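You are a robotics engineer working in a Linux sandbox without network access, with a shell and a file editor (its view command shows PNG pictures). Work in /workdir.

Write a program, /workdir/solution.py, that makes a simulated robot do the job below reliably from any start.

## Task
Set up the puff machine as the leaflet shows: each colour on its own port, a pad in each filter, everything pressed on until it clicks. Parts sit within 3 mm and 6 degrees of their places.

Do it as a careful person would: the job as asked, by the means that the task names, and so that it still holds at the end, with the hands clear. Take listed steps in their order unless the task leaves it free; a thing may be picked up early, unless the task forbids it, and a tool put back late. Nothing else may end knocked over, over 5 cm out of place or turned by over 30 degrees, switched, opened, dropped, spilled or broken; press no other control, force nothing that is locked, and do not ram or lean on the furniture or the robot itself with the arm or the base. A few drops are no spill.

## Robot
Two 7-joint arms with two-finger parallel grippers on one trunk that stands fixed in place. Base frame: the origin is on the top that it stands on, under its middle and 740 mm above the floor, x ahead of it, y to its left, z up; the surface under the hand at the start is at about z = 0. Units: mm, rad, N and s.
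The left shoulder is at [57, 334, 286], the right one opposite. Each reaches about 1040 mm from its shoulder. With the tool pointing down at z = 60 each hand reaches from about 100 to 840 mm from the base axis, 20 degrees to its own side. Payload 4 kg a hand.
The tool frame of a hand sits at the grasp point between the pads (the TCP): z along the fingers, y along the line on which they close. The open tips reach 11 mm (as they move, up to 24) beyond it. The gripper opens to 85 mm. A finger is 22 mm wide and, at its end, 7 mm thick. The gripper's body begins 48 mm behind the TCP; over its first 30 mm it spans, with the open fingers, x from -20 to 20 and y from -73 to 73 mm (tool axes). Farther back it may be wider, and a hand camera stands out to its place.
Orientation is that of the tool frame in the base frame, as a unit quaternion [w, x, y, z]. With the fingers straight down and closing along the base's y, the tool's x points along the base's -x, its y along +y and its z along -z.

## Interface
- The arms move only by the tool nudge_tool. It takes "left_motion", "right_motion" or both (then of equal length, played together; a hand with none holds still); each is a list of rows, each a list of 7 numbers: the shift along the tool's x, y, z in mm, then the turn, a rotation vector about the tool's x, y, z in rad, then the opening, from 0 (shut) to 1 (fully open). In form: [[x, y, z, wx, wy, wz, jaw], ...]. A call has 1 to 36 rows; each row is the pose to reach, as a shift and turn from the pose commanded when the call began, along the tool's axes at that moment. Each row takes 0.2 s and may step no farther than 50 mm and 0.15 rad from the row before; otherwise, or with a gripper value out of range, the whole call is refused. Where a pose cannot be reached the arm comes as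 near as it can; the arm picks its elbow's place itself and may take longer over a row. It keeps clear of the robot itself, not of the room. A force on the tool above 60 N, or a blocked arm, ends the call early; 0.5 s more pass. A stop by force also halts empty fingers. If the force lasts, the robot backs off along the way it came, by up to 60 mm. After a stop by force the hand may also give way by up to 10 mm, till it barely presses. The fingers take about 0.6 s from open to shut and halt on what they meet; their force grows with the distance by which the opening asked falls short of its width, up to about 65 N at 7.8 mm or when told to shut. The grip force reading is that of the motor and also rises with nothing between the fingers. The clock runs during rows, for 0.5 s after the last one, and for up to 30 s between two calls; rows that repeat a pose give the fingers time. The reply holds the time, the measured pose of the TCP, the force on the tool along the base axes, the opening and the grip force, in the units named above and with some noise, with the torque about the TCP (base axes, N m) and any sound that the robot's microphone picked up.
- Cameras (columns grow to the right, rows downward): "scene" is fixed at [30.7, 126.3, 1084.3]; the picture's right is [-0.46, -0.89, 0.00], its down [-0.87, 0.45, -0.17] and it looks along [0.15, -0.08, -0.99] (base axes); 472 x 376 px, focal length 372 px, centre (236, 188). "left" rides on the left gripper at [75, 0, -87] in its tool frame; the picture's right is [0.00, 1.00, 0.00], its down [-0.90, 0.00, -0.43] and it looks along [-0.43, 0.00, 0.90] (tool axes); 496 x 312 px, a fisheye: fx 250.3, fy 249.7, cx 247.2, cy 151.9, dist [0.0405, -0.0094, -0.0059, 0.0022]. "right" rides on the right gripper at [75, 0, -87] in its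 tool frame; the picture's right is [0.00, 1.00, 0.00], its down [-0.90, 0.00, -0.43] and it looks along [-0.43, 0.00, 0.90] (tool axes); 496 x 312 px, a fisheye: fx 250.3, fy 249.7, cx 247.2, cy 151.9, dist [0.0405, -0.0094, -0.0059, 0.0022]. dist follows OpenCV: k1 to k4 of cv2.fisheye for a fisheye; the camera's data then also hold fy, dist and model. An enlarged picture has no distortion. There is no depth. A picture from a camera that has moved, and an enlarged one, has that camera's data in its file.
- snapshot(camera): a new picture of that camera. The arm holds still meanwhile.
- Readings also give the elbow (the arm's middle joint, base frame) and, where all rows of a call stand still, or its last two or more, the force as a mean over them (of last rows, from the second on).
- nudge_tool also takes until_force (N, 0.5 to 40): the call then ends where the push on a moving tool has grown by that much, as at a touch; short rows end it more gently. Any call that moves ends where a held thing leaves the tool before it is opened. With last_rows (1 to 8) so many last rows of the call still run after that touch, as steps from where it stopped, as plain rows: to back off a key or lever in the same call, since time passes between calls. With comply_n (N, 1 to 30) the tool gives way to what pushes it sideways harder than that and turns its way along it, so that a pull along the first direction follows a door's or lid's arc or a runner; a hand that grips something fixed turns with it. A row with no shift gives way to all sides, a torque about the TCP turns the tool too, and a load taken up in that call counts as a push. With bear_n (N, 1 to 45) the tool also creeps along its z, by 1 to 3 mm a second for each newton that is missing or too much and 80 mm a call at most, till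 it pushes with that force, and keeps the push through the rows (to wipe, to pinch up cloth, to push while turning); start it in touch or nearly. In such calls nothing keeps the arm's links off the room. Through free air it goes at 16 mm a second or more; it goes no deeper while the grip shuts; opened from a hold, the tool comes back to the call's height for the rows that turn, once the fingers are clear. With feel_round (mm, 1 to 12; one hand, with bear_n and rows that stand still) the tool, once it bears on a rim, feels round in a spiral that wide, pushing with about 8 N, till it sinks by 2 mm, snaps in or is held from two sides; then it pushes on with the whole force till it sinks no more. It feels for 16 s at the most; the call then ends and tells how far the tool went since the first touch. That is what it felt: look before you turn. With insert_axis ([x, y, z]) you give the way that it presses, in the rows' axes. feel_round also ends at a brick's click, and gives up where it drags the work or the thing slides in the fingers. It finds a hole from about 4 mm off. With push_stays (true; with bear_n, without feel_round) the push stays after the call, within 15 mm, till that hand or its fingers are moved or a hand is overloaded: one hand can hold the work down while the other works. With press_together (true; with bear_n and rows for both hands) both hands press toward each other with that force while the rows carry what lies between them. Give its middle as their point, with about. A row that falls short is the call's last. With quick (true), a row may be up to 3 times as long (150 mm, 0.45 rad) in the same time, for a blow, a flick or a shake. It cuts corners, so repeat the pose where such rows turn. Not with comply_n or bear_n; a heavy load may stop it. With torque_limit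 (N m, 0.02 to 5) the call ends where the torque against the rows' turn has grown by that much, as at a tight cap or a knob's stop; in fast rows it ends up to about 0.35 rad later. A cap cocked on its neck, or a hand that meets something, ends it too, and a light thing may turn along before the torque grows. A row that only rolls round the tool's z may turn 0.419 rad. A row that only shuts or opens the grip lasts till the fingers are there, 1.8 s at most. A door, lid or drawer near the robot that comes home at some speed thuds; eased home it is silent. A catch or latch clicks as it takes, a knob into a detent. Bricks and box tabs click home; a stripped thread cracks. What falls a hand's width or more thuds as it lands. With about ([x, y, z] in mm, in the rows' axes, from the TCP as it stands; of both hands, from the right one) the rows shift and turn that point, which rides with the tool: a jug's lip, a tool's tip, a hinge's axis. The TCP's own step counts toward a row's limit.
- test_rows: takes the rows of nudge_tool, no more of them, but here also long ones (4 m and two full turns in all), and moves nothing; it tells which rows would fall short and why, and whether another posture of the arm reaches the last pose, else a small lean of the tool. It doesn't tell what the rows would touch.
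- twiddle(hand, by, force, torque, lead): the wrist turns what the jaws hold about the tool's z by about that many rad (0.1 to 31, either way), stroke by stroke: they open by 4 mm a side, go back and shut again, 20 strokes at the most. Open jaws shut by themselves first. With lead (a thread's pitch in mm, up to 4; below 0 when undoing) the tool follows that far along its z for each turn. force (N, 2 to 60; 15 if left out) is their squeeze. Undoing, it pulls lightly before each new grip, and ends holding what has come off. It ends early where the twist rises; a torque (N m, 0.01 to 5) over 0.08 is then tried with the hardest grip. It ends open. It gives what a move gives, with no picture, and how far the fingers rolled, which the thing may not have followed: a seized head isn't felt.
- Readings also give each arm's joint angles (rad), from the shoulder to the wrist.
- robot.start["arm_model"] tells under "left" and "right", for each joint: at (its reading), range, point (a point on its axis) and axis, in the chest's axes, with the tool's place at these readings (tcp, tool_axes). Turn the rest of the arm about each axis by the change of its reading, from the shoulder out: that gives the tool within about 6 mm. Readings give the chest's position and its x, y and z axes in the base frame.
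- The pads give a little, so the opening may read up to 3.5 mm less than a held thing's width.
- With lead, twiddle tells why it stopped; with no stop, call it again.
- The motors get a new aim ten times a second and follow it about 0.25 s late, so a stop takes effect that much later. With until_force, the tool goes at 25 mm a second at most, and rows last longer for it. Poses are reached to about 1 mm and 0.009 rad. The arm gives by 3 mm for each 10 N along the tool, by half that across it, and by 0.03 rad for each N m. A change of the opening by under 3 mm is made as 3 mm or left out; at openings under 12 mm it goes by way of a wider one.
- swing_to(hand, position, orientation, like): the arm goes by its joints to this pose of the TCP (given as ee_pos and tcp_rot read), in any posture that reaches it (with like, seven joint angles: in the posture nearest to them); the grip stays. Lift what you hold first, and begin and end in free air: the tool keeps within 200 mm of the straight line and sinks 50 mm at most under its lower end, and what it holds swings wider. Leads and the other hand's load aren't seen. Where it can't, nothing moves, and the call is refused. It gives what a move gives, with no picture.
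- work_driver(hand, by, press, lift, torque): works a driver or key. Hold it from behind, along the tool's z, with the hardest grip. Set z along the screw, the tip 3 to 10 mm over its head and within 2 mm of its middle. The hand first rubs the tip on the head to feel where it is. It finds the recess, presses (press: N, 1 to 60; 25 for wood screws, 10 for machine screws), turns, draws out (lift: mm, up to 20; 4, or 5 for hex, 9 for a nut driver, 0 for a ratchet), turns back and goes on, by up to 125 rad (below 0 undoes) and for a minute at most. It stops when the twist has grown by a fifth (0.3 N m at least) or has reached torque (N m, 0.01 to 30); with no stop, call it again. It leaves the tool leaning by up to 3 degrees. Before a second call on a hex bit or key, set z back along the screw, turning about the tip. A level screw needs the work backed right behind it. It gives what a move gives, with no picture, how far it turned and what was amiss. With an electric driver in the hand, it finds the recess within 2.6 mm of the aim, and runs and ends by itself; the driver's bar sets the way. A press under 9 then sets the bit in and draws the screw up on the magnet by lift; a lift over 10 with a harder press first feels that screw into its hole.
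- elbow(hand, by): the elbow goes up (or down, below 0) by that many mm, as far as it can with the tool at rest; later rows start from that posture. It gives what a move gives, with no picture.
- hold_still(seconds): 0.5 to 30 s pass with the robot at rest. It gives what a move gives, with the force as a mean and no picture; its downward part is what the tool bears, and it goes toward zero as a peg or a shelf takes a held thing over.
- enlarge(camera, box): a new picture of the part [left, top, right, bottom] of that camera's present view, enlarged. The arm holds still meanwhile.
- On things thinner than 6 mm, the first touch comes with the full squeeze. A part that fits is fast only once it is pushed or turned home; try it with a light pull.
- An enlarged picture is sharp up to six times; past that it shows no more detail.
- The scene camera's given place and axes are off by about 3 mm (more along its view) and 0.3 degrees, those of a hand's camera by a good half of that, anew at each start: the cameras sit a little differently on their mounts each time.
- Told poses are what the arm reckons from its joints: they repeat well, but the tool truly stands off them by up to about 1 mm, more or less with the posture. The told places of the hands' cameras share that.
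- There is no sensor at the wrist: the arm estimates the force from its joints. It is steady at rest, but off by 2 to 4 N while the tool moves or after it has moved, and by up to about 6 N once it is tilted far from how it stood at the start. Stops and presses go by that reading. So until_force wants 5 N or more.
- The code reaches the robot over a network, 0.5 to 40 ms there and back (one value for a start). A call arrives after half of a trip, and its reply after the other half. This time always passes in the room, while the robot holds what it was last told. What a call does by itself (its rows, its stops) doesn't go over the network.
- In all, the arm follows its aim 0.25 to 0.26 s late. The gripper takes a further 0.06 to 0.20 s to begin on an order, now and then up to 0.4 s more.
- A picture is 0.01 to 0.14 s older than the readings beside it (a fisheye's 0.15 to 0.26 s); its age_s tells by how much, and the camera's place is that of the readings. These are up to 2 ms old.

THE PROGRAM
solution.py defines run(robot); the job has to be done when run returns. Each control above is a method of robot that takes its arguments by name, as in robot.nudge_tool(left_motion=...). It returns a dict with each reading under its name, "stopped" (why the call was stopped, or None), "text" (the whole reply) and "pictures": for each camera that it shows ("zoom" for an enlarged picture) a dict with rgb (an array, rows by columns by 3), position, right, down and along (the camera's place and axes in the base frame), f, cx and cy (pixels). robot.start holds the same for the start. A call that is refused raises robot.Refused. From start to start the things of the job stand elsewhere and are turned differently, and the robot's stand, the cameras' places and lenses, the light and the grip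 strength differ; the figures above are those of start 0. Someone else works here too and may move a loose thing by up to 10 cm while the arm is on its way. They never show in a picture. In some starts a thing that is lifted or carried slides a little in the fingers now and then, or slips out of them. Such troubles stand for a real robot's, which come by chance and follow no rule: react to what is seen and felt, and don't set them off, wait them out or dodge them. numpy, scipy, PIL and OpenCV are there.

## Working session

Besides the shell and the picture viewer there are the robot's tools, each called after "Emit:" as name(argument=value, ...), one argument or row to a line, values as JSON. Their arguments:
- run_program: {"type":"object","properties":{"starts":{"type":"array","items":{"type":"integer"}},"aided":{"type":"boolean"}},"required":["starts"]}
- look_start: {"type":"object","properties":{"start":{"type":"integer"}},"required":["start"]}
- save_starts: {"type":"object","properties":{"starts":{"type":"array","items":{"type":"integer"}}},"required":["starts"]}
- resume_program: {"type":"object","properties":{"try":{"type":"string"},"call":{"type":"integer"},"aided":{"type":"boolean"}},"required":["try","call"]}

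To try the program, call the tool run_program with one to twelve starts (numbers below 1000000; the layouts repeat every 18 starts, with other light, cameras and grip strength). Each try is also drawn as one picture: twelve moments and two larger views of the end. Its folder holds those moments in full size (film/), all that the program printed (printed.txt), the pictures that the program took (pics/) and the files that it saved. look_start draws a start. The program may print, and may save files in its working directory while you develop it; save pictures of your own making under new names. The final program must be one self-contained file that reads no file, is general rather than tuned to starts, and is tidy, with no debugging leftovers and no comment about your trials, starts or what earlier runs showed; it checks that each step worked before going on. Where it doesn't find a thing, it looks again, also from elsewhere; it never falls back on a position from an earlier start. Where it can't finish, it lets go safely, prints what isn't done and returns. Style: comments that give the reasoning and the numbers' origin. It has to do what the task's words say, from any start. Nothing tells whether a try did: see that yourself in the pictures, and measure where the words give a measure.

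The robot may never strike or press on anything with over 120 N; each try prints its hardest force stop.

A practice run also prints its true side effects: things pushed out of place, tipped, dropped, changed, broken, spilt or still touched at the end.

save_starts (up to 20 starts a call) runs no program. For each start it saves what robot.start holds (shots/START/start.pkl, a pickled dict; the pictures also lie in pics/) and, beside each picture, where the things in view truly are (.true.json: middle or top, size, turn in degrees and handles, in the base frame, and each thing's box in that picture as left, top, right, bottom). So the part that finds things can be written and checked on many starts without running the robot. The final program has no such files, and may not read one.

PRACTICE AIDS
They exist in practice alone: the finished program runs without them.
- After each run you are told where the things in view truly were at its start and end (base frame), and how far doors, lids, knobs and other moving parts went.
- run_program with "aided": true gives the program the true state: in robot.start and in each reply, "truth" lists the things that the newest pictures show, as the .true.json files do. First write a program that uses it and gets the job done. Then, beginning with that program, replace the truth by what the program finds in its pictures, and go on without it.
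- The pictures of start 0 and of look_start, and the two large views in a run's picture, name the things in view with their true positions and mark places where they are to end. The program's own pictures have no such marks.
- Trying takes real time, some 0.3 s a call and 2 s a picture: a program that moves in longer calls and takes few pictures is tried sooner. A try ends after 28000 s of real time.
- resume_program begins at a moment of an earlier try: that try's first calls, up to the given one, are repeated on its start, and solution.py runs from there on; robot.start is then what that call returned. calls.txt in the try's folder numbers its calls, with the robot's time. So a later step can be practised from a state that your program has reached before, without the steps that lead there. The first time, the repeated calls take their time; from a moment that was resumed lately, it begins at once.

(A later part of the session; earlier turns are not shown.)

```bash
cd /workdir; cat src/h_scene.py
```

```text
# ---------------------------------------------------------------- getting about without touching

def spare(clearance, least, ample):
    """A cost: infinite below the least clearance, 1 there, 0 from the ample one on."""
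    return np.inf if clearance < least else max((ample - clearance) / (ample - least), 0) ** 2


class Scene:
    """What is known to stand where, and the two hands moving and looking among it."""

    def __init__(self, robot):
        readings = dict(robot.start)
        self.hands = [Hand(robot, readings, side) for side in ("left", "right")]
        self.fixtures, self.loose = [], []
        self.stacks = {}            # by colour: the port and what is fitted on it
        self.failed_stances = []    # others are preferred from then on
        self.suspects = set()       # the ports at which something went wrong
        self.last_seen = {}         # by kind and colour: where a part went missing
        # Walls aren't mapped; a rectangle square to the table is known to be free of them. At
        # first it holds the hands, the arms' columns, the way back of the mast and the work's place.
        self.indoors = np.array([hand.pose[0] for hand in self.hands] + [385 * EY, -385 * EY, -160 * EX, 520 * EX])
        self.table_axes = np.eye(3)[:, :2]
        self.rests = {hand: self.rest_angles(hand, 0.0) for hand in self.hands}

    def other(self, hand):
        return self.hands[hand is self.hands[0]]

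    def things(self):
        return self.loose + [thing for stack in self.stacks.values() for thing in stack]

    def solids(self, without=()):
        return [solid for item in self.fixtures + self.things() if item not in without for solid in item.solids()]

    def obstacles(self, hand, without=()):
        """What this hand has to keep clear of while the other rests."""
        other = self.other(hand)
        return Space(ROBOT_BASE + self.solids(without) + other.solids(self.rests[other]))

    def outdoors(self, points, radius=0.0):
        """How far balls round the points stand out of the rectangle known to be free of walls."""
        known, points = self.indoors @ self.table_axes, points @ self.table_axes
        return np.maximum(np.maximum(known.min(axis=0) - points, points - known.max(axis=0)).max(axis=-1) + radius, 0)

    def arm_room(self, space, hand, angles):
        """The room round the arm's links (some 52 mm thick from their axes) and their way out of doors."""
        elbow, wrist, position, axes = hand.forward(angles)
        arm = np.vstack([np.linspace(position - 200 * axes[:, 2], wrist, 4), np.linspace(wrist, elbow, 8)[1:],
                         np.linspace(elbow, hand.shoulder, 9)[1:5]])
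        return min(space.distance(arm, 110).min(), arm[:, 2].min()) - 52, self.outdoors(arm, 52).max()

    def clearances(self, space, hand, angles, gap):
        """Room round fingers, gripper body and arm; the fingers' height; the way out of doors."""
        position, axes = hand.forward(angles)[2:]
        fingers, body = (position + points @ axes.T for points in gripper_skin(round(gap)))
        arm, outdoors = self.arm_room(space, hand, angles)
        return (space.distance(fingers, 30).min(), min(space.distance(body, 40).min(), body[:, 2].min()),
                arm, fingers[:, 2].min(), max(self.outdoors(body).max(), outdoors))

    def crowding(self, space, hand, angles, gap, tight=True):
        """The cost of a posture's nearness to things. Only gripping may come tight."""
        fingers, body, arm, height, outdoors = self.clearances(space, hand, angles, gap)
        if height < (0.5 if tight else 30) or (outdoors > 10 and not tight):
            return np.inf
        return (4 * spare(fingers, *((0.8, 6) if tight else (18, 30)))
                + 3 * spare(body, *((3.5, 18) if tight else (18, 40))) + 2 * spare(arm, 5, 45) + (outdoors / 6) ** 2)

    def rest_angles(self, hand, outward):
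        """Drawn in and high, turned outward by so much, the camera toward the middle."""
        heading = outward * hand.outward
        position = hand.shoulder * (1, 1, 0) + 215 * level(heading) + 400 * EZ
        return hand.joints(position, about_z(heading + hand.outward * np.pi / 2) @ DOWN)[0]

    def choose_rests(self):
        for hand in self.hands:
            for outward in (1.2, 0.9, 0.6, 0.3, 0.0):
                angles = self.rest_angles(hand, outward)
                if self.clearances(Space(ROBOT_BASE), hand, angles, FULL_GAP)[4] == 0 or outward == 0:
                    self.rests[hand] = angles
                    break

    def rest(self, hand):
        position, axes = hand.forward(self.rests[hand])[2:]
        if np.linalg.norm(hand.pose[0] - position) > 15:
            self.travel(hand, position, axes, make_room=False)

    def route(self, space, hand, position, axes):
        """The lowest way to a pose that has room, as lists of joint angles between its corners."""
        ends = [hand.pose, (position, axes)]
        first, last = (hand.joints(*pose)[0] for pose in ends)
        load = skin(hand.load.solids(), 12) if hand.load else None

        def room(angles):
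            fingers, body, arm, height, outdoors = self.clearances(space, hand, angles, hand.gap)
            if load is not None:
                _, _, tcp, tool = hand.forward(angles)
                points = tcp + load @ tool.T
                fingers, height = min(fingers, space.distance(points, 30).min()), min(height, points[:, 2].min())
            return min(fingers, body, arm + 10, height), outdoors

        def raised(pose, height):
            for rise in np.linspace(max(height - pose[0][2], 0), 0, 6):
                angles, cost = hand.joints(pose[0] + rise * EZ, pose[1])
                if cost < np.inf:
                    break
            return angles

        def ways():
            """Straight, then ever higher, then by way of upright poses; the roll is done early or late."""
            for rise in (0, 50, 100, 160, 230):
                yield [raised(pose, min(min(ends[0][0][2], position[2]) + rise, 400)) for pose in ends]
            grid = [hand.shoulder * (1, 1, 0) + radius * level(-inward * hand.outward) + height * EZ for inward, radius, height
                    in itertools.product((0, 0.4, 0.8, 1.2), (270, 400, 540), (200, 300, 400))]
            grid.sort(key=lambda via: sum(np.linalg.norm(via - pose[0]) for pose in ends))
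            for via, rise, roll in itertools.product(grid, (0, 80), ((first[6] + last[6]) / 2, first[6], last[6])):
                angles, cost = hand.joints(via, about_z(np.arctan2(*(via - hand.shoulder)[1::-1]) + np.pi / 2) @ DOWN)
                if cost < np.inf:
                    before, after = (raised(pose, min(pose[0][2] + rise, via[2])) for pose in ends)
                    yield [before, np.r_[angles[:6], roll], after]

        (room_first, out_first), (room_last, out_last) = room(first), room(last)
        wanted, allowed = min(20, room_first - 1, room_last - 1), max(out_first, out_last, 5)
        needed, best = min(4, wanted), None
        for number, corners in enumerate(ways()):
            if best and needed > (wanted if number < 5 else min(wanted, 12)):      # a detour has to be worth it
                break
            corners = [first, *corners, last]
            legs = [hand.arc(a, b) for a, b in zip(corners, corners[1:]) if np.abs(a - b).max() > 1e-3] or [[last]]
            path = np.vstack([first] + legs)
            samples, least = np.vstack([path[1:], (path[1:] + path[:-1]) / 2]), wanted
            for k in np.argsort(np.arange(len(samples)) % 5, kind="stable"):       # coarse first
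                clear, outdoors = room(samples[k])
                least = min(least, clear, wanted - 2 * (outdoors - allowed))
                if least < needed:
                    break
            else:
                needed, best = least + 1, legs
        if best is None:
            raise Trouble(f"the {hand.side} hand has no clear way to {position.round()}")
        return best

    def rows_without_harm(self, space, hand, path):
        """How many steps of a path the creeping elbow keeps off walls, things and the joints' limits."""
        def strain(angles):
            room, outdoors = self.arm_room(space, hand, angles)
            return max(outdoors, 25 - room, 200 * (np.abs(angles) + 0.1 - JOINT_LIMITS).max(), 0)

        for k, actual in enumerate(hand.drift(zip(*hand.forward(path)[2:]))):
            if strain(actual) > strain(path[k]) + 12:
                return k
        return len(path)

    def travel(self, hand, position, axes, make_room=True):
        if make_room:
            self.rest(self.other(hand))
        space = Space(ROBOT_BASE + self.solids() + self.other(hand).solids())
        # The arm lags its aim and so cuts corners; a repeated pose lets it catch up.
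        path = np.vstack([[*leg, leg[-1]] for leg in self.route(space, hand, position, axes)])[:-1]
        while len(path):
            count = self.rows_without_harm(space, hand, path)
            if count < min(3, len(path)):       # a swing on the spot sets the elbow upright again
                hand.swing(*hand.pose)
                count = max(self.rows_without_harm(space, hand, path), 3)
            stretch, path = np.vstack([hand.joints(*hand.pose)[0], path[:count]]), path[count:]
            poses = list(zip(*hand.forward(stretch)[2:]))
            stopped = hand.follow(poses[1:])
            if stopped:
                if "blocked" in stopped:
                    reached = np.abs(stretch - hand.joints(*hand.pose)[0]).max(axis=1).argmin()
                    hand.follow(poses[max(reached - 3, 0):reached + 1][::-1])
                raise Trouble(f"the {hand.side} hand was stopped on its way: {stopped}")
        # The next move starts best with an upright elbow, but a swing would loosen the hold on a load.
        if not hand.load and np.linalg.norm(hand.reading("elbow") - hand.forward(hand.joints(position, axes)[0])[0]) > 75:
            hand.swing(position, axes)
        if np.linalg.norm(hand.pose[0] - position) > 10 or angle(hand.pose[1][:, 0], axes[:, 0]) > 0.1:
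            raise Trouble(f"the {hand.side} hand did not get to {position.round()}")

    def picture(self, hand, control, **arguments):
        # A picture is up to 0.26 s older than its camera data, so the arm has to come to rest first.
        hand.call("hold_still", seconds=0.5)
        picture = hand.call(control, camera=hand.side, **arguments)["pictures"]["zoom" if arguments else hand.side]
        return View(picture, hand, hand.solids_in_own_view() + self.other(hand).solids() + ROBOT_BASE)

    def snapshot(self, hand):
        return self.picture(hand, "snapshot")

    def close_up(self, hand, points, margin):
        """An enlarged picture of the points with a margin (mm) round them."""
        position, axes = hand.pose
        local = ((np.atleast_2d(points) - position) @ axes - CAMERA) @ CAMERA_AXES
        distance = np.linalg.norm(local, axis=1, keepdims=True)
        pixels = (248, 154) + 255 * np.arccos(local[:, 2:] / distance) * unit(local[:, :2])
        low, high = (pixels - 255 * margin / distance).min(axis=0), (pixels + 255 * margin / distance).max(axis=0)
        half = int(np.clip((high - low).max() / 2, 42, 155))       # six times is as sharp as it gets
        x, y = np.clip((low + high) / 2, half, np.array([496, 312]) - half).astype(int).tolist()
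        return self.picture(hand, "enlarge", box=[x - half, y - half, x + half, y + half])

    def vantages(self, hand, spot, distance, rolls=12):
        """Poses that have the spot in the middle of the picture, with their joint angles and costs."""
        heading = np.arctan2(*(spot - hand.shoulder)[1::-1])
        leans, turns = np.array(list(itertools.product((0, 0.3, 0.6, 0.85, -0.3), np.arange(rolls) + 0.5))).T
        axes = about_z(heading) @ about_y(-leans) @ about_z(turns * 2 * np.pi / rolls) @ DOWN
        positions = spot - axes @ (CAMERA + distance * CAMERA_AXES[:, 2])
        angles, costs = hand.joints(positions, axes)
        slant = np.arccos(-(axes @ CAMERA_AXES[:, 2])[:, 2])
        return positions, axes, angles, costs + np.abs(leans) + ((slant - 0.45) / 0.3) ** 2

    def approach(self, spot, distance, unlike=(), hands=None):
        """Takes a camera to where it sees the spot well, if it can from another side than before."""
        around = spot + np.array([0 * EZ] + [14 * level(a) for a in np.arange(8) * np.pi / 4])
        sight = Space(ROBOT_BASE + self.solids([thing for thing in self.things() if apart(thing.middle, spot) < 20]))
        around = around[sight.distance(around, 5) > 0]
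        options = []
        for hand in hands or self.hands:
            now = hand.joints(*hand.pose)[0]
            resting = np.abs(now - self.rests[hand]).max() < 0.2
            for scale in (1, 1.3):
                for position, axes, angles, cost in zip(*self.vantages(hand, spot, scale * distance)):
                    eye = position + axes @ CAMERA
                    cost += 0.25 * np.abs(angles - now).max() + 0.5 * resting + 3 * (scale - 1)
                    cost += sum(6 * max(1 - angle(eye - spot, before - spot) / 0.7, 0) for before in unlike)
                    options.append((cost, hand, position, axes, angles, eye))
        spaces, best = {hand: self.obstacles(hand) for hand in self.hands}, (np.inf,)
        for cost, hand, position, axes, angles, eye in sorted(options, key=lambda option: option[0]):
            if cost >= best[0]:
                break
            cost += self.crowding(spaces[hand], hand, angles, FULL_GAP, tight=False)
            cost += 8 * sight.hides(around, eye).mean() if len(around) else 0
            if cost < best[0]:
                best = (cost, hand, position, axes)
        if best[0] == np.inf:
            raise Trouble(f"no camera gets to see {spot.round()}")
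        _, hand, position, axes = best
        if hand.load is None and hand.opening < FULL_GAP:
            hand.set_opening(FULL_GAP)
        self.travel(hand, position, axes)
        return hand
```

```bash
cd /workdir; cat src/i_survey.py
```

```text
# ---------------------------------------------------------------- learning what is where

# The leaflet's steps in its order: the kind and the colour of the port that it goes over.
STEPS = [(kind, colour) for kind in ("cup", "pad", "cover", "seal", "e-cigarette") for colour in ("red", "green")]
STEPS.append(("flow tube", "white"))


def own_colour(kind, port_colour):
    return {"pad": "white", "flow tube": "glass"}.get(kind, port_colour)


class Survey(Scene):
    """Finds the fixtures and the parts, and finds again what has been moved or dropped."""

    def start_up(self):
        """Both hands straight up over the tallest thing (the leaflet, 265 mm), then to rest."""
        for hand in self.hands:
            position, axes = hand.pose
            hand.go(np.r_[position[:2], max(position[2], 385)], axes)
        for hand in sorted(self.hands, key=lambda hand: -hand.outward * hand.pose[0][1]):
            # A hand starts at its roll joint's limit, at either end of the range.
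            position, axes = hand.pose
            roll = hand.angles[6]
            axes = axes @ about_z(-np.sign(roll) * max(abs(roll) - 1.6, 0))
            if not hand.swing(position, axes):
                hand.go(position, axes)
            self.travel(hand, *hand.forward(self.rests[hand])[2:], make_room=False)

    def panorama(self, hand, station):
        """Four snapshots all round from one place; the camera slants, so they cover the table."""
        heading = np.arctan2(*(station - hand.shoulder)[1::-1])
        poses = [about_z(heading + (k + 0.5) * np.pi / 2) @ DOWN for k in range(4)]
        roll = hand.joints(*hand.pose)[0][6]
        views = []
        for axes in sorted(poses, key=lambda axes: -np.sign(roll) * hand.joints(station, axes)[0][6]):
            self.travel(hand, station, axes)
            views.append(self.snapshot(hand))
        return views

    @staticmethod
    def balance(hand, views):
        """Most of what the camera sees is the grey table, which gives its colour cast."""
        points = table_grid(10)[25:70, 50:130].copy()
        pixels = np.vstack([view.sample(view.picture["rgb"], points)[view.sample(view.free, points) > 0.99]
                            for view in views]) + 1.0
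        hand.colour_cast = np.median(pixels / pixels.mean(axis=1, keepdims=True), axis=0)
        for view in views:
            view.balance(hand.colour_cast)

    def find_fixtures(self):
        """Returns the snapshots that it took."""
        views, found = [], None
        for x, y in ((400, 170), (520, 60), (280, 100)):
            for hand in self.hands:
                views += self.panorama(hand, np.array([x, y * hand.outward, 400.0]))
                self.balance(hand, [view for view in views if view.hand is hand])
            found = find_machine(views)
            if found is None:
                continue
            machine, ports = found
            leaflet = find_leaflet(views, machine)
            self.fixtures = [machine] + ([leaflet] if leaflet else [])
            self.fixtures += find_blocks(views, self.fixtures)
            self.stacks = {colour: [Thing("port", colour, foot)] for colour, foot in ports.items()}
            if len(self.fixtures) == 4:
                break
        if not self.fixtures:
            raise Trouble("the machine was not found")
        self.table_axes = self.fixtures[0].axes[:, :2]
        known = np.vstack([fixture.corners() for fixture in self.fixtures] + [380 * EY, -380 * EY, 520 * EX])
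        self.indoors = np.vstack([self.indoors, find_table(views, self.fixtures, known)])
        return views

    def calibrate_cameras(self, views):
        """Also places the ports exactly, and the machine's body by them."""
        machine, ports = self.fixtures[0], [stack[0] for stack in self.stacks.values()]
        tops = np.array([port.at(14) for port in ports])
        found = {}
        for hand in self.hands[::-1]:
            space, poses = self.obstacles(hand), []
            # High enough to pass over e-cigarettes in the blocks, which aren't placed yet.
            for distance, rolls in ((235, (1, 4, 7, 10)), (370, (2, 8))):
                positions, axes, angles, costs = self.vantages(hand, tops.mean(axis=0), distance)
                for roll in rolls:
                    tried = {k: costs[k] + abs(k % 12 - roll) + self.crowding(space, hand, angles[k], FULL_GAP, False)
                             for k in range(len(costs))
                             if abs(k % 12 - roll) <= 1 and costs[k] < np.inf and positions[k][2] > 140}
                    k = min(tried, key=tried.get, default=None)
                    if k is not None and tried[k] < np.inf:
                        poses.append((angles[k][6], positions[k], axes[k]))
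            if len(poses) < 3:
                continue
            close, side = [], np.sign(hand.joints(*hand.pose)[0][6])
            for _, position, axes in sorted(poses, key=lambda pose: -side * pose[0]):
                self.travel(hand, position, axes)
                close.append(self.close_up(hand, tops, 26))
            found[hand] = np.array([port.foot for port in calibrate(hand, close, ports)])
            views.append(self.snapshot(hand))
        if not found:
            raise Trouble("no hand gets over the machine")
        feet = np.mean(list(found.values()), axis=0)
        for port, foot in zip(ports, feet):
            port.foot = foot
        for hand, own in found.items():
            hand.bias = (own - feet).mean(axis=0)
        for view in views:
            view.correct(view.hand.camera_error)
        # The ports stand on the body's middle line, the outer ones 35 mm from its ends.
        first, *_, last = sorted((port.foot for port in ports), key=lambda foot: foot @ machine.axes[:, 0])
        machine = Fixture("machine", [*(first + last)[:2] / 2, np.arctan2(*(last - first)[1::-1])])
        machine.size[0] = apart(first, last) / 2 + 35.5
        self.fixtures[0] = machine
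        pale = [np.log(view.rgb.min(axis=2) + 4) for view in views]
        self.fixtures = [Fixture("block", settle_outline(views, pale, old.place, block_outline, (3, 2, 2), 0.3)[0])
                         if old.kind == "block" else old for old in self.fixtures]

    def undone(self):
        return [(kind, port) for kind, port in STEPS if all(thing.kind != kind for thing in self.stacks.get(port, []))]

    def missing(self, colour):
        """The kinds of this colour of which not all are known."""
        held = [hand.load for hand in self.hands if hand.load]
        return [kind for kind in KINDS[colour] if (2 if kind == "pad" else 1) > sum(
            (thing.kind, thing.colour) == (kind, colour) for thing in self.things() + held)]

    def note(self, thing):
        """Takes a part in; a record of it at another place is out of date then."""
        same = [old for old in self.loose if (old.kind, old.colour) == (thing.kind, thing.colour)]
        if thing.kind not in self.missing(thing.colour):
            if not same:
                return
            self.loose.remove(min(same, key=lambda old: apart(old.middle, thing.middle)))
        self.loose.append(thing)
        self.indoors = np.vstack([self.indoors, thing.middle - thing.shape.radius, thing.middle + thing.shape.radius])

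    def in_block(self, thing):
        return thing.kind in RODS and thing.tilt < 0.1 and thing.bottom < 24 and any(
            fixture.kind == "block" and fixture.carries(thing.foot) for fixture in self.fixtures)

    def rested(self, thing, view, without=()):
        """The size in one picture gives the height to some 3 mm; what it rests on gives it exactly.

        Of poses that match about as well, the plainer one is taken: flat on a top, then leaning.
        """
        others = [other for other in self.things() if other not in without]
        blockers = Space(view.robot_solids + self.solids(without))

        def unpropped(pose):
            return blockers.distance(skin(pose.solids(), 5), 5).min() > 3

        options = []
        if thing.bottom > 4:
            afloat = polish(thing, view, blockers)
            options.append((-0.1 * unpropped(afloat), afloat))
        for floor in floors_under(thing.middle, view, others, self.fixtures):
            if thing.bottom - floor > 15 or (floor - thing.bottom > 15 and floor > 0):
                continue
            leaning = polish(fit(thing.lowered(floor, view), view, blockers, floor=floor), view, blockers, floor)
            stable = min(abs(np.degrees(leaning.tilt) - tilt) for tilt in RESTS[thing.kind]) < 6
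            options.append((0.04 if stable or not unpropped(leaning) else -0.06, leaning))
            if abs(leaning.axis[2]) > 0.9:
                options.append((0.12, fit(leaning.turned(EZ * leaning.axis[2]).lowered(floor, view), view, blockers,
                                          wobble=1e-4, floor=floor)))
            if abs(leaning.axis[2]) < 0.25:
                foot, top = view.at_height(view.project(leaning.ends), floor + thing.shape.radius)
                lying = thing.put((foot + top - thing.shape.length * unit(top - foot)) / 2, top - foot)
                options.append((0.12, fit(lying, view, blockers, floor=floor, square_to=EZ)))
        # No part lies inside a pad; what seems to, lies on it.
        pads = [other for other in others if other.kind == "pad"]
        best = max(options, key=lambda pair: pair[0] + pair[1].quality - 0.3 * any(
            apart(pad.middle, pair[1].middle) < 20 and pair[1].bottom < pad.middle[2] + 3 for pad in pads))[1]
        return best.turned(-best.axis) if best.kind == "pad" and best.axis[2] < 0 else best     # its faces are alike

    def unexplained(self, view, spot, colour, radius):
        """Where the picture shows the colour near the spot apart from the known things, the largest first."""
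        return [point for point, area in sorted(blobs(view, colour, self.things(), self.fixtures), key=lambda blob: -blob[1])
                if apart(point, spot) < radius + np.sqrt(area) / 2]

    def take_in(self, view, spot, colour, radius):
        """Recognises the short parts of the colour that the picture shows near the spot."""
        tried = []
        for _ in range(4 * (colour != "glass")):
            near = [point for point in self.unexplained(view, spot, colour, radius)
                    if all(apart(point, before) > 4 for before in tried)]
            if not near:
                break
            tried.append(near[0])
            thing = recognise(view, near[0], colour, self.things(), self.fixtures)
            if thing and view.frames(thing.middle, 10):
                self.note(self.rested(thing, view))

    def take_in_rod(self, view, spot, colour, radius):
        """Places a missing slender part that the picture, just taken, may show near the spot.
        One picture hardly tells its slope toward the camera, so a second is taken from another side."""
        for kind, point in itertools.product(set(self.missing(colour)) & set(RODS), self.unexplained(view, spot, colour, radius)[:1]):
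            sight = np.array([view.at_height(view.project(point), height) for height in (5, 100)])
            views = [self.close_up(view.hand, sight, 65)]
            views.append(self.close_up(self.approach(sight.mean(axis=0), 290, [view.eye] * 2, [view.hand]), sight, 65))
            thing = triangulate(kind, colour, views, point, self.things(), self.fixtures)
            if thing:
                floors = [0] + [fixture.top for fixture in self.fixtures if fixture.carries(thing.middle)]
                floor = RODS[kind] if self.in_block(thing) else min(floors, key=lambda floor: abs(thing.bottom - floor))
                self.note(thing.lowered(floor if abs(thing.bottom - floor) < 4 else None, view))

    def look_at_block(self, block, unlike=()):
        """Finds what stands in its holes; returns where the camera was."""
        holes = block.origin + np.outer(BLOCK_HOLES, block.axes[:, 0])
        # From its side, so that the things in it don't hide each other.
        ends = [block.origin + 300 * EZ + side * 140 * block.axes[:, 0] for side in (-1, 1)]
        hand = self.approach(block.origin + 50 * EZ, 330, [*ends, *unlike])
        view = self.close_up(hand, np.vstack([holes + 24 * EZ, holes + 108 * EZ]), 22)
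        for colour in KINDS:
            for kind in set(self.missing(colour)) & set(RODS):
                blockers = Space(view.robot_solids + self.solids())
                tried = [fit(Thing(kind, colour, hole + RODS[kind] * EZ), view, blockers, (4, 2.5, 1.5, 1, 0.8),
                             loose=(3, 3, 0.1), wobble=0.01) for hole in holes]
                painted = [thing for thing in tried if thing.quality > 0.4 and (colour not in PAINTS or np.median(tint(
                    view.sample(view.rgb, np.linspace(thing.at(35), thing.at(85), 9)[None]), colour)) > 0.15)]
                if painted:
                    self.note(max(painted, key=lambda thing: thing.quality))
        return view.eye

    def follow_up(self, views, colours, visited):
        """Goes to look closely at what the snapshots show of missing parts."""
        for colour in colours:
            while self.missing(colour):
                seen = [blob for view in views for blob in blobs(view, colour, self.things(), self.fixtures)]
                points = np.array([point for point, _ in seen])
                options = []
                for point, area in seen:
                    eyes = [eye for old, old_colour, eye in visited if old_colour == colour and apart(old, point) < 25]
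                    # A part lies still in all views; ghosts of tall or far things don't.
                    votes = min((np.linalg.norm(points - point, axis=1) < 15).sum(), 3)
                    reach = min(apart(point, hand.shoulder) for hand in self.hands)
                    if len(eyes) < 2 and reach < 1000 and point[0] > 0 and self.outdoors(point) < 200:
                        unlike_pad = abs(np.log(area / 950)) if colour == "white" else -np.log(area) / 8
                        options.append((3 * len(eyes) - votes + unlike_pad + self.outdoors(point) / 100, point, eyes))
                if not options or sum(old_colour == colour for _, old_colour, _ in visited) > 14:
                    break
                _, point, eyes = min(options, key=lambda option: option[0])
                visited.append((point, colour, point + 300 * EZ))
                try:
                    hand = self.approach(point, 290, eyes)
                except Trouble:
                    continue
                view = self.close_up(hand, point, 72)
                visited[-1] = (point, colour, view.eye)
                for each in KINDS:
                    if self.missing(each):
                        self.take_in(view, point, each, 45)
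                with contextlib.suppress(Trouble):
                    self.take_in_rod(view, point, colour, 70)

    def survey(self):
        self.start_up()
        views = self.find_fixtures()
        self.choose_rests()
        self.calibrate_cameras(views)
        for block in self.fixtures:
            if block.kind == "block":
                self.look_at_block(block)
        self.follow_up(views, KINDS, [])
        self.choose_rests()

    def follow_block(self, block):
        """Looks where the block stands now, in case someone has moved it; returns its record."""
        view = self.snapshot(self.approach(block.origin, 400))
        others = [fixture for fixture in self.fixtures if fixture is not block]
        for seen in find_blocks([view], others):
            if 6 < apart(seen.origin, block.origin) < 130 and view.frames(seen.corners() + seen.top * EZ).all():
                self.loose = [thing for thing in self.loose if not block.carries(thing.foot)]
                self.fixtures = others + [seen]
                return seen
        return block

    def look_at_stack(self, port, rod_colour=None):
        """Checks that what lies loose in its cup is still there, and finds what has fallen onto it."""
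        stack = self.stacks[port]
        top = stack[-1].at(stack[-1].shape.length)
        view = self.close_up(self.approach(top, 230), top, 70)
        if stack[-1].kind == "pad" and colour_share(stack[-1], view, Space(view.robot_solids)) < 0.2:
            self.last_seen["pad"] = stack.pop().middle
        spot = view.at_height(view.project(top), 14)
        for colour in KINDS:
            if colour in PAINTS or self.missing(colour):
                self.take_in(view, spot, colour, 60)
        if rod_colour:
            self.take_in_rod(view, spot, rod_colour, 70)

    def search(self, kind, colour, near=None):
        """Looks for a missing part: where it was last, then in the blocks, then all over the table."""
        machine, visited, eyes = self.fixtures[0], [], []

        def look_round(spot):
            view = self.snapshot(self.approach(spot, 400, eyes[-1:]))
            eyes.append(view.eye)
            self.follow_up([view], [colour], visited)

        def look_in(block):
            block = self.follow_block(block)
            eye = self.look_at_block(block)
            if kind in self.missing(colour):
                self.look_at_block(block, [eye])

        def look_on(port):
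            self.look_at_stack(port, colour)

        blocks = [block for block in self.fixtures if block.kind == "block" and kind in RODS]
        looks = [(look_in, block) for block in blocks]
        if near is not None:
            first = [look for look in looks if look[1].carries(near)]
            first += [(look_on, port) for port, stack in self.stacks.items() if apart(stack[0].foot, near) < 40]
            looks = first + [(look_round, near * (1, 1, 0))] * 2 + [look for look in looks if look not in first]
        looks += [(look_round, machine.origin + machine.axes @ (x, y, 0))
                  for x in (0, -280, 280, -520, 520) for y in (-130, 130)]
        looks += [(look_on, port) for port in self.stacks]
        for look, where in looks:
            if kind in self.missing(colour):
                with contextlib.suppress(Trouble):      # what one place doesn't show, the next may
                    look(where)
```

```bash
cd /workdir; cat src/j_grips.py
```

```text
# ---------------------------------------------------------------- planning grips

@dataclasses.dataclass
class Grip:
    """How a kind of part is held and where it ends. Heights on the part count from its foot."""
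    width: float        # across the wall that the pads bear on
    wall: tuple         # from and to which height that wall runs
    lowest: tuple       # how far down the fingers may reach and still clear the socket
    opening: float      # asked of the fingers: shut, but for the soft pad and the rubber seal
    gap: float          # what the fingers then read
    seat: float         # the foot's height over the table once it is fitted
    entry: float        # how far above that it meets its socket


GRIPS = {"cup": Grip(50, (13.6, 23.2), (9, 12.5, 5), 0, 49.5, 44.3, 12),
         "pad": Grip(40, (1, 13), (6.6,), 36, 40, 68, 5),
         "cover": Grip(52.5, (0, 17), (3,), 0, 52, 68.3, 5),
         "seal": Grip(19, (9, 25), (10.3,), 14, 16.5, 88.3, 9),
         "e-cigarette": Grip(9.4, (30, 104), (70,), 0, 9.5, 99.3, 14),
         "flow tube": Grip(21.8, (82, 92), (74,), 0, 21.5, 44.3, 12)}
# Tilts (degrees) at which a part may be left on the table, with their costs. Discs fall flat from
# under 60; from the side they can be fitted, too, so that is the way round for one on its head.
PARKING = {"cup": {0: 0, 35: 1, 55: 2, 90: 4}, "pad": {0: 0, 25: 1, 50: 2}, "cover": {0: 0, 25: 1, 50: 2, 90: 4, 148: 14},
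           "seal": {90: 0, 75: 2, 60: 4, 115: 4}, "e-cigarette": {90: 0, 75: 2, 60: 4}, "flow tube": {90: 0, 75: 2, 60: 4}}
HOVER = 85.0        # from this far above, the camera sees past the fingers and what they hold


@dataclasses.dataclass
class Hold:
    """A part in the tool frame, with width, opening and gap as in a Grip."""
    part: Thing
    width: float
    opening: float
    gap: float
    cost: float = 0.0
    fitting: bool = True        # else it is only good for moving the part


def wall_holds(kind, colour, wall, lowests):
    """Across a stretch of its wall, the tool at all slants from along its axis to square to it."""
    grip, found = GRIPS[kind], {}
    tip, wall = tip_reach(grip.gap), np.arange(*wall, 0.25)
    body = Space(gripper(round(grip.gap))[1][4:])
    for degrees, lowest, headroom in itertools.product(range(-90, 91, 15), lowests, (None, 1.3, 6)):
        sin, cos = np.sin(np.radians(degrees)), np.cos(np.radians(degrees))
        axis, onward = np.array([sin, 0, -cos]), np.copysign(1, sin) * np.array([cos, 0, sin])
        # How far the tips' middle goes past the axis: on a lying part their corner stays off the table.
        past = np.arange(min(grip.width / 2 - headroom - 11 * cos, 14) if headroom and degrees else 14, -12, -0.5)
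        feet = tip * EZ - np.outer(past, onward) - (lowest + 11 * abs(sin)) * axis
        x, _, z = np.moveaxis(feet[:, None] + np.outer(wall, axis), -1, 0)
        # The length of wall on the 22 by 37 mm pads; near their edges it counts for less.
        contact = 0.25 * (np.clip(np.minimum(tip - z, 11 - np.abs(x)) / 4, 0, 1) * (tip - z < 37)).sum(axis=1)
        k = np.argmax(np.minimum(contact, 15) - 0.01 * np.abs(x.mean(axis=1)))
        part = Thing(kind, colour, feet[k], axis)
        if contact[k] > 2 and body.distance(skin(part.solids(), 5), 5).min() > 2:
            cost = 10 / min(contact[k], 15) + (degrees / 60) ** 2 + 0.3 * lowests.index(lowest) + 0.4 * (degrees != 0)
            cost += 2 * (degrees < -45)     # the camera would be too low to see into the socket
            # Slanted the other way, a long part would point at the camera and could not be measured.
            fitting = kind not in RODS or -60 <= degrees <= 0
            found[degrees, lowest, round(past[k])] = Hold(part, grip.width, grip.opening, grip.gap, cost, fitting)
    return list(found.values())


def pinches(kind, colour):
    """From above on a part that lies on its side: by its ends or, the small seal, askew."""
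    grip, found = GRIPS[kind], []
    ways = [(EY, 0), (-EY, 0)]
    if kind == "seal":
        ways += [(about_y(lean) @ level(k * np.pi / 8), 1 + abs(lean)) for k in range(16) if k % 4 for lean in (0, -0.4, 0.4)]
    for (axis, cost), aside, depth in itertools.product(ways, (0, -6, 6), (0.8, 0.5, 0.27)):
        part, depth = Thing(kind, colour, np.zeros(3), axis), depth * grip.width / 2
        across = np.vstack(part.hulls(part.shape.drums))[:, 1]
        width = np.ptp(across)
        part.foot = (aside, -across.min() - width / 2, tip_reach(width) - depth) - part.middle * (1, 0, 1)
        found.append(Hold(part, width, max(width - 1.2 * (grip.width - grip.opening), 0), width - grip.width + grip.gap,
                          2.5 + cost + abs(aside) / 6 + 8 / depth, False))
    return found


@functools.lru_cache(maxsize=None)
def holds(kind, colour):
    """All ways to hold a part, best first."""
    grip, length = GRIPS[kind], SHAPES[kind].length
    found = wall_holds(kind, colour, grip.wall, grip.lowest)
    # A part may have fallen on its head, or lie so that the usual place to hold it isn't free.
    low, high = length - grip.wall[1], length - grip.wall[0]
    for hold in wall_holds(kind, colour, (low, high), list(np.arange(max(low - 3, 2), high - 5, 33))):
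        found.append(dataclasses.replace(hold, part=hold.part.turned(-hold.part.axis), cost=hold.cost + 1, fitting=False))
    if kind not in RODS:
        found += pinches(kind, colour)
    return sorted(found, key=lambda hold: hold.cost)


@dataclasses.dataclass
class Stance:
    """A hand's pose for taking or leaving a part, with the opening that there is room for."""
    cost: float
    hand: Hand
    hold: Hold
    position: np.ndarray
    axes: np.ndarray
    opening: float

    def raised(self, height):
        """On the way in and out: as near to upright as the fingers' planes allow."""
        return self.position + height * unit(EZ - self.axes[2, 1] * self.axes[:, 1]), self.axes


class Planner(Survey):
    """Chooses hand, hold and turn so that there is room both where a part lies and where it goes."""

    def seat(self, kind, port):
        """The part as it will sit over the port of that colour."""
        return Thing(kind, own_colour(kind, port), np.r_[self.stacks[port][0].foot[:2], GRIPS[kind].seat])

    def stance(self, space, hand, hold, thing, most=np.inf, inertia=0.0):
        """The best turn about the thing's axis for a hold, or None if all cost more than most."""
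        axes = frame_of(thing.axis) @ about_z(np.arange(72) * np.pi / 36) @ frame_of(hold.part.axis).T
        positions = thing.foot - axes @ hold.part.foot
        ups = unit(EZ - axes[:, 2, 1:2] * axes[:, :, 1])
        angles, costs = hand.joints(positions, axes)
        lean, roll = np.arccos(np.clip(-axes[:, 2, 2], -1, 1)), np.abs(axes[:, 2, 1])
        costs = (costs + 0.5 * hand.joints(positions + HOVER * ups, axes)[1] + (lean / 1.1) ** 2 + 2 * roll
                 + inertia * np.abs(angles - hand.joints(*hand.pose)[0]).max(axis=1))
        for failed in self.failed_stances:
            alike = np.minimum(np.abs(axes[:, :, 1] @ failed.axes[:, 1]), axes[:, :, 2] @ failed.axes[:, 2])
            costs += (np.linalg.norm(positions - failed.position, axis=1) < 35) * (2 * (alike > 0.95) + (failed.hand is hand))
        tips = positions[:, 2] + (axes[:, 2] @ gripper_skin(round(hold.gap))[0].T).min(axis=1)
        costs[(tips < 0.5) | (roll > 0.7)] = np.inf
        best = None
        for k in np.argsort(costs):
            if costs[k] >= most:
                break
            shut = costs[k] + self.crowding(space, hand, angles[k], hold.gap) / 2
            for room, penalty in ((16, 0), (10, 0.7), (6, 2), (3.5, 5)):
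                if shut + penalty >= most:
                    break
                cost = shut + penalty + self.crowding(space, hand, angles[k], hold.width + room) / 2
                if cost < most and roll[k] > 0.05:      # a slanted way in is not clear by itself
                    higher = hand.joints(positions[k] + 25 * ups[k], axes[k])[0]
                    cost += self.crowding(space, hand, higher, hold.width + room) / 2
                if cost < most:
                    most, best = cost, Stance(cost, hand, hold, positions[k], axes[k], hold.width + room)
        return best

    def buried(self, thing, without):
        """Whether another loose part lies on or over this one."""
        own, points = Space(thing.solids()), skin(thing.solids(), 5)
        for other in self.loose:
            if other not in (thing, *without) and apart(other.middle, thing.middle) < 100:
                space = Space(other.solids())
                now, *lifted = (space.distance(points + rise * EZ, 5).min() for rise in (0, 6, 12, 20))
                under_it = np.linspace(other.middle, other.middle * (1, 1, 0), 20)
                if min(lifted) < min(now - 1, -2) or (
                        other.middle[2] > thing.middle[2] and own.distance(under_it, 5).min() < 0):
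                    return True
        return False

    def plan(self, thing, port=None, without=(), hands=None):
        """The stance for taking the thing, or None, so that it can then be fitted over that port
        or, with no port, be left on a bare spot."""
        if self.buried(thing, without):
            return None
        best, most, without = None, np.inf, [thing, *without]
        goals = [(0, self.seat(thing.kind, port))] if port else self.parking_places(thing, 1, 4)
        # The holds are made to clear the stack that the part goes on.
        spaces = {hand: (self.obstacles(hand, without), self.obstacles(hand, without + self.stacks.get(port, [])))
                  for hand in hands or self.hands}
        for hold, hand in itertools.product(holds(thing.kind, thing.colour), spaces):
            if hold.cost >= most:
                break
            if port and not hold.fitting:
                continue
            taking = self.stance(spaces[hand][0], hand, hold, thing, most - hold.cost, inertia=0.25)
            for penalty, goal in goals if taking else ():
                so_far = hold.cost + taking.cost + penalty
                leaving = self.stance(spaces[hand][1], hand, hold, goal, most - so_far) if so_far < most else None
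                if leaving:
                    most = so_far + leaving.cost
                    best = dataclasses.replace(taking, cost=most)
        return best

    def parking_places(self, part, spots, headings):
        """Poses in which the part may be left on so many bare spots, each with a cost."""
        places = []
        for spot, (tilt, penalty) in itertools.product(self.free_spots()[:spots], PARKING[part.kind].items()):
            for heading in np.arange(headings if tilt else 1) * 2 * np.pi / headings:
                axis = np.cos(np.radians(tilt)) * EZ + np.sin(np.radians(tilt)) * level(heading)
                foot = (spot - axis * part.shape.length / 2) * (1, 1, 0) - part.shape.lowest(axis) * EZ
                places.append((penalty, part.put(foot, axis)))
        return places

    def free_spots(self):
        """Bare places on the table, the roomiest and nearest to the middle first."""
        points = table_grid(25).reshape(-1, 3)
        points = points[(self.outdoors(points, 70) == 0) & (points[:, 0] > 150)]
        room = Space(ROBOT_BASE + self.solids()).distance(points + 15 * EZ, 130)
        costs = -room + 0.15 * np.linalg.norm(points - (430, 0, 0), axis=1)
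        spots = []
        for k in np.argsort(costs):
            if room[k] > 45 and all(apart(points[k], spot) > 70 for spot in spots):
                spots.append(points[k])
        return spots[:8]
```

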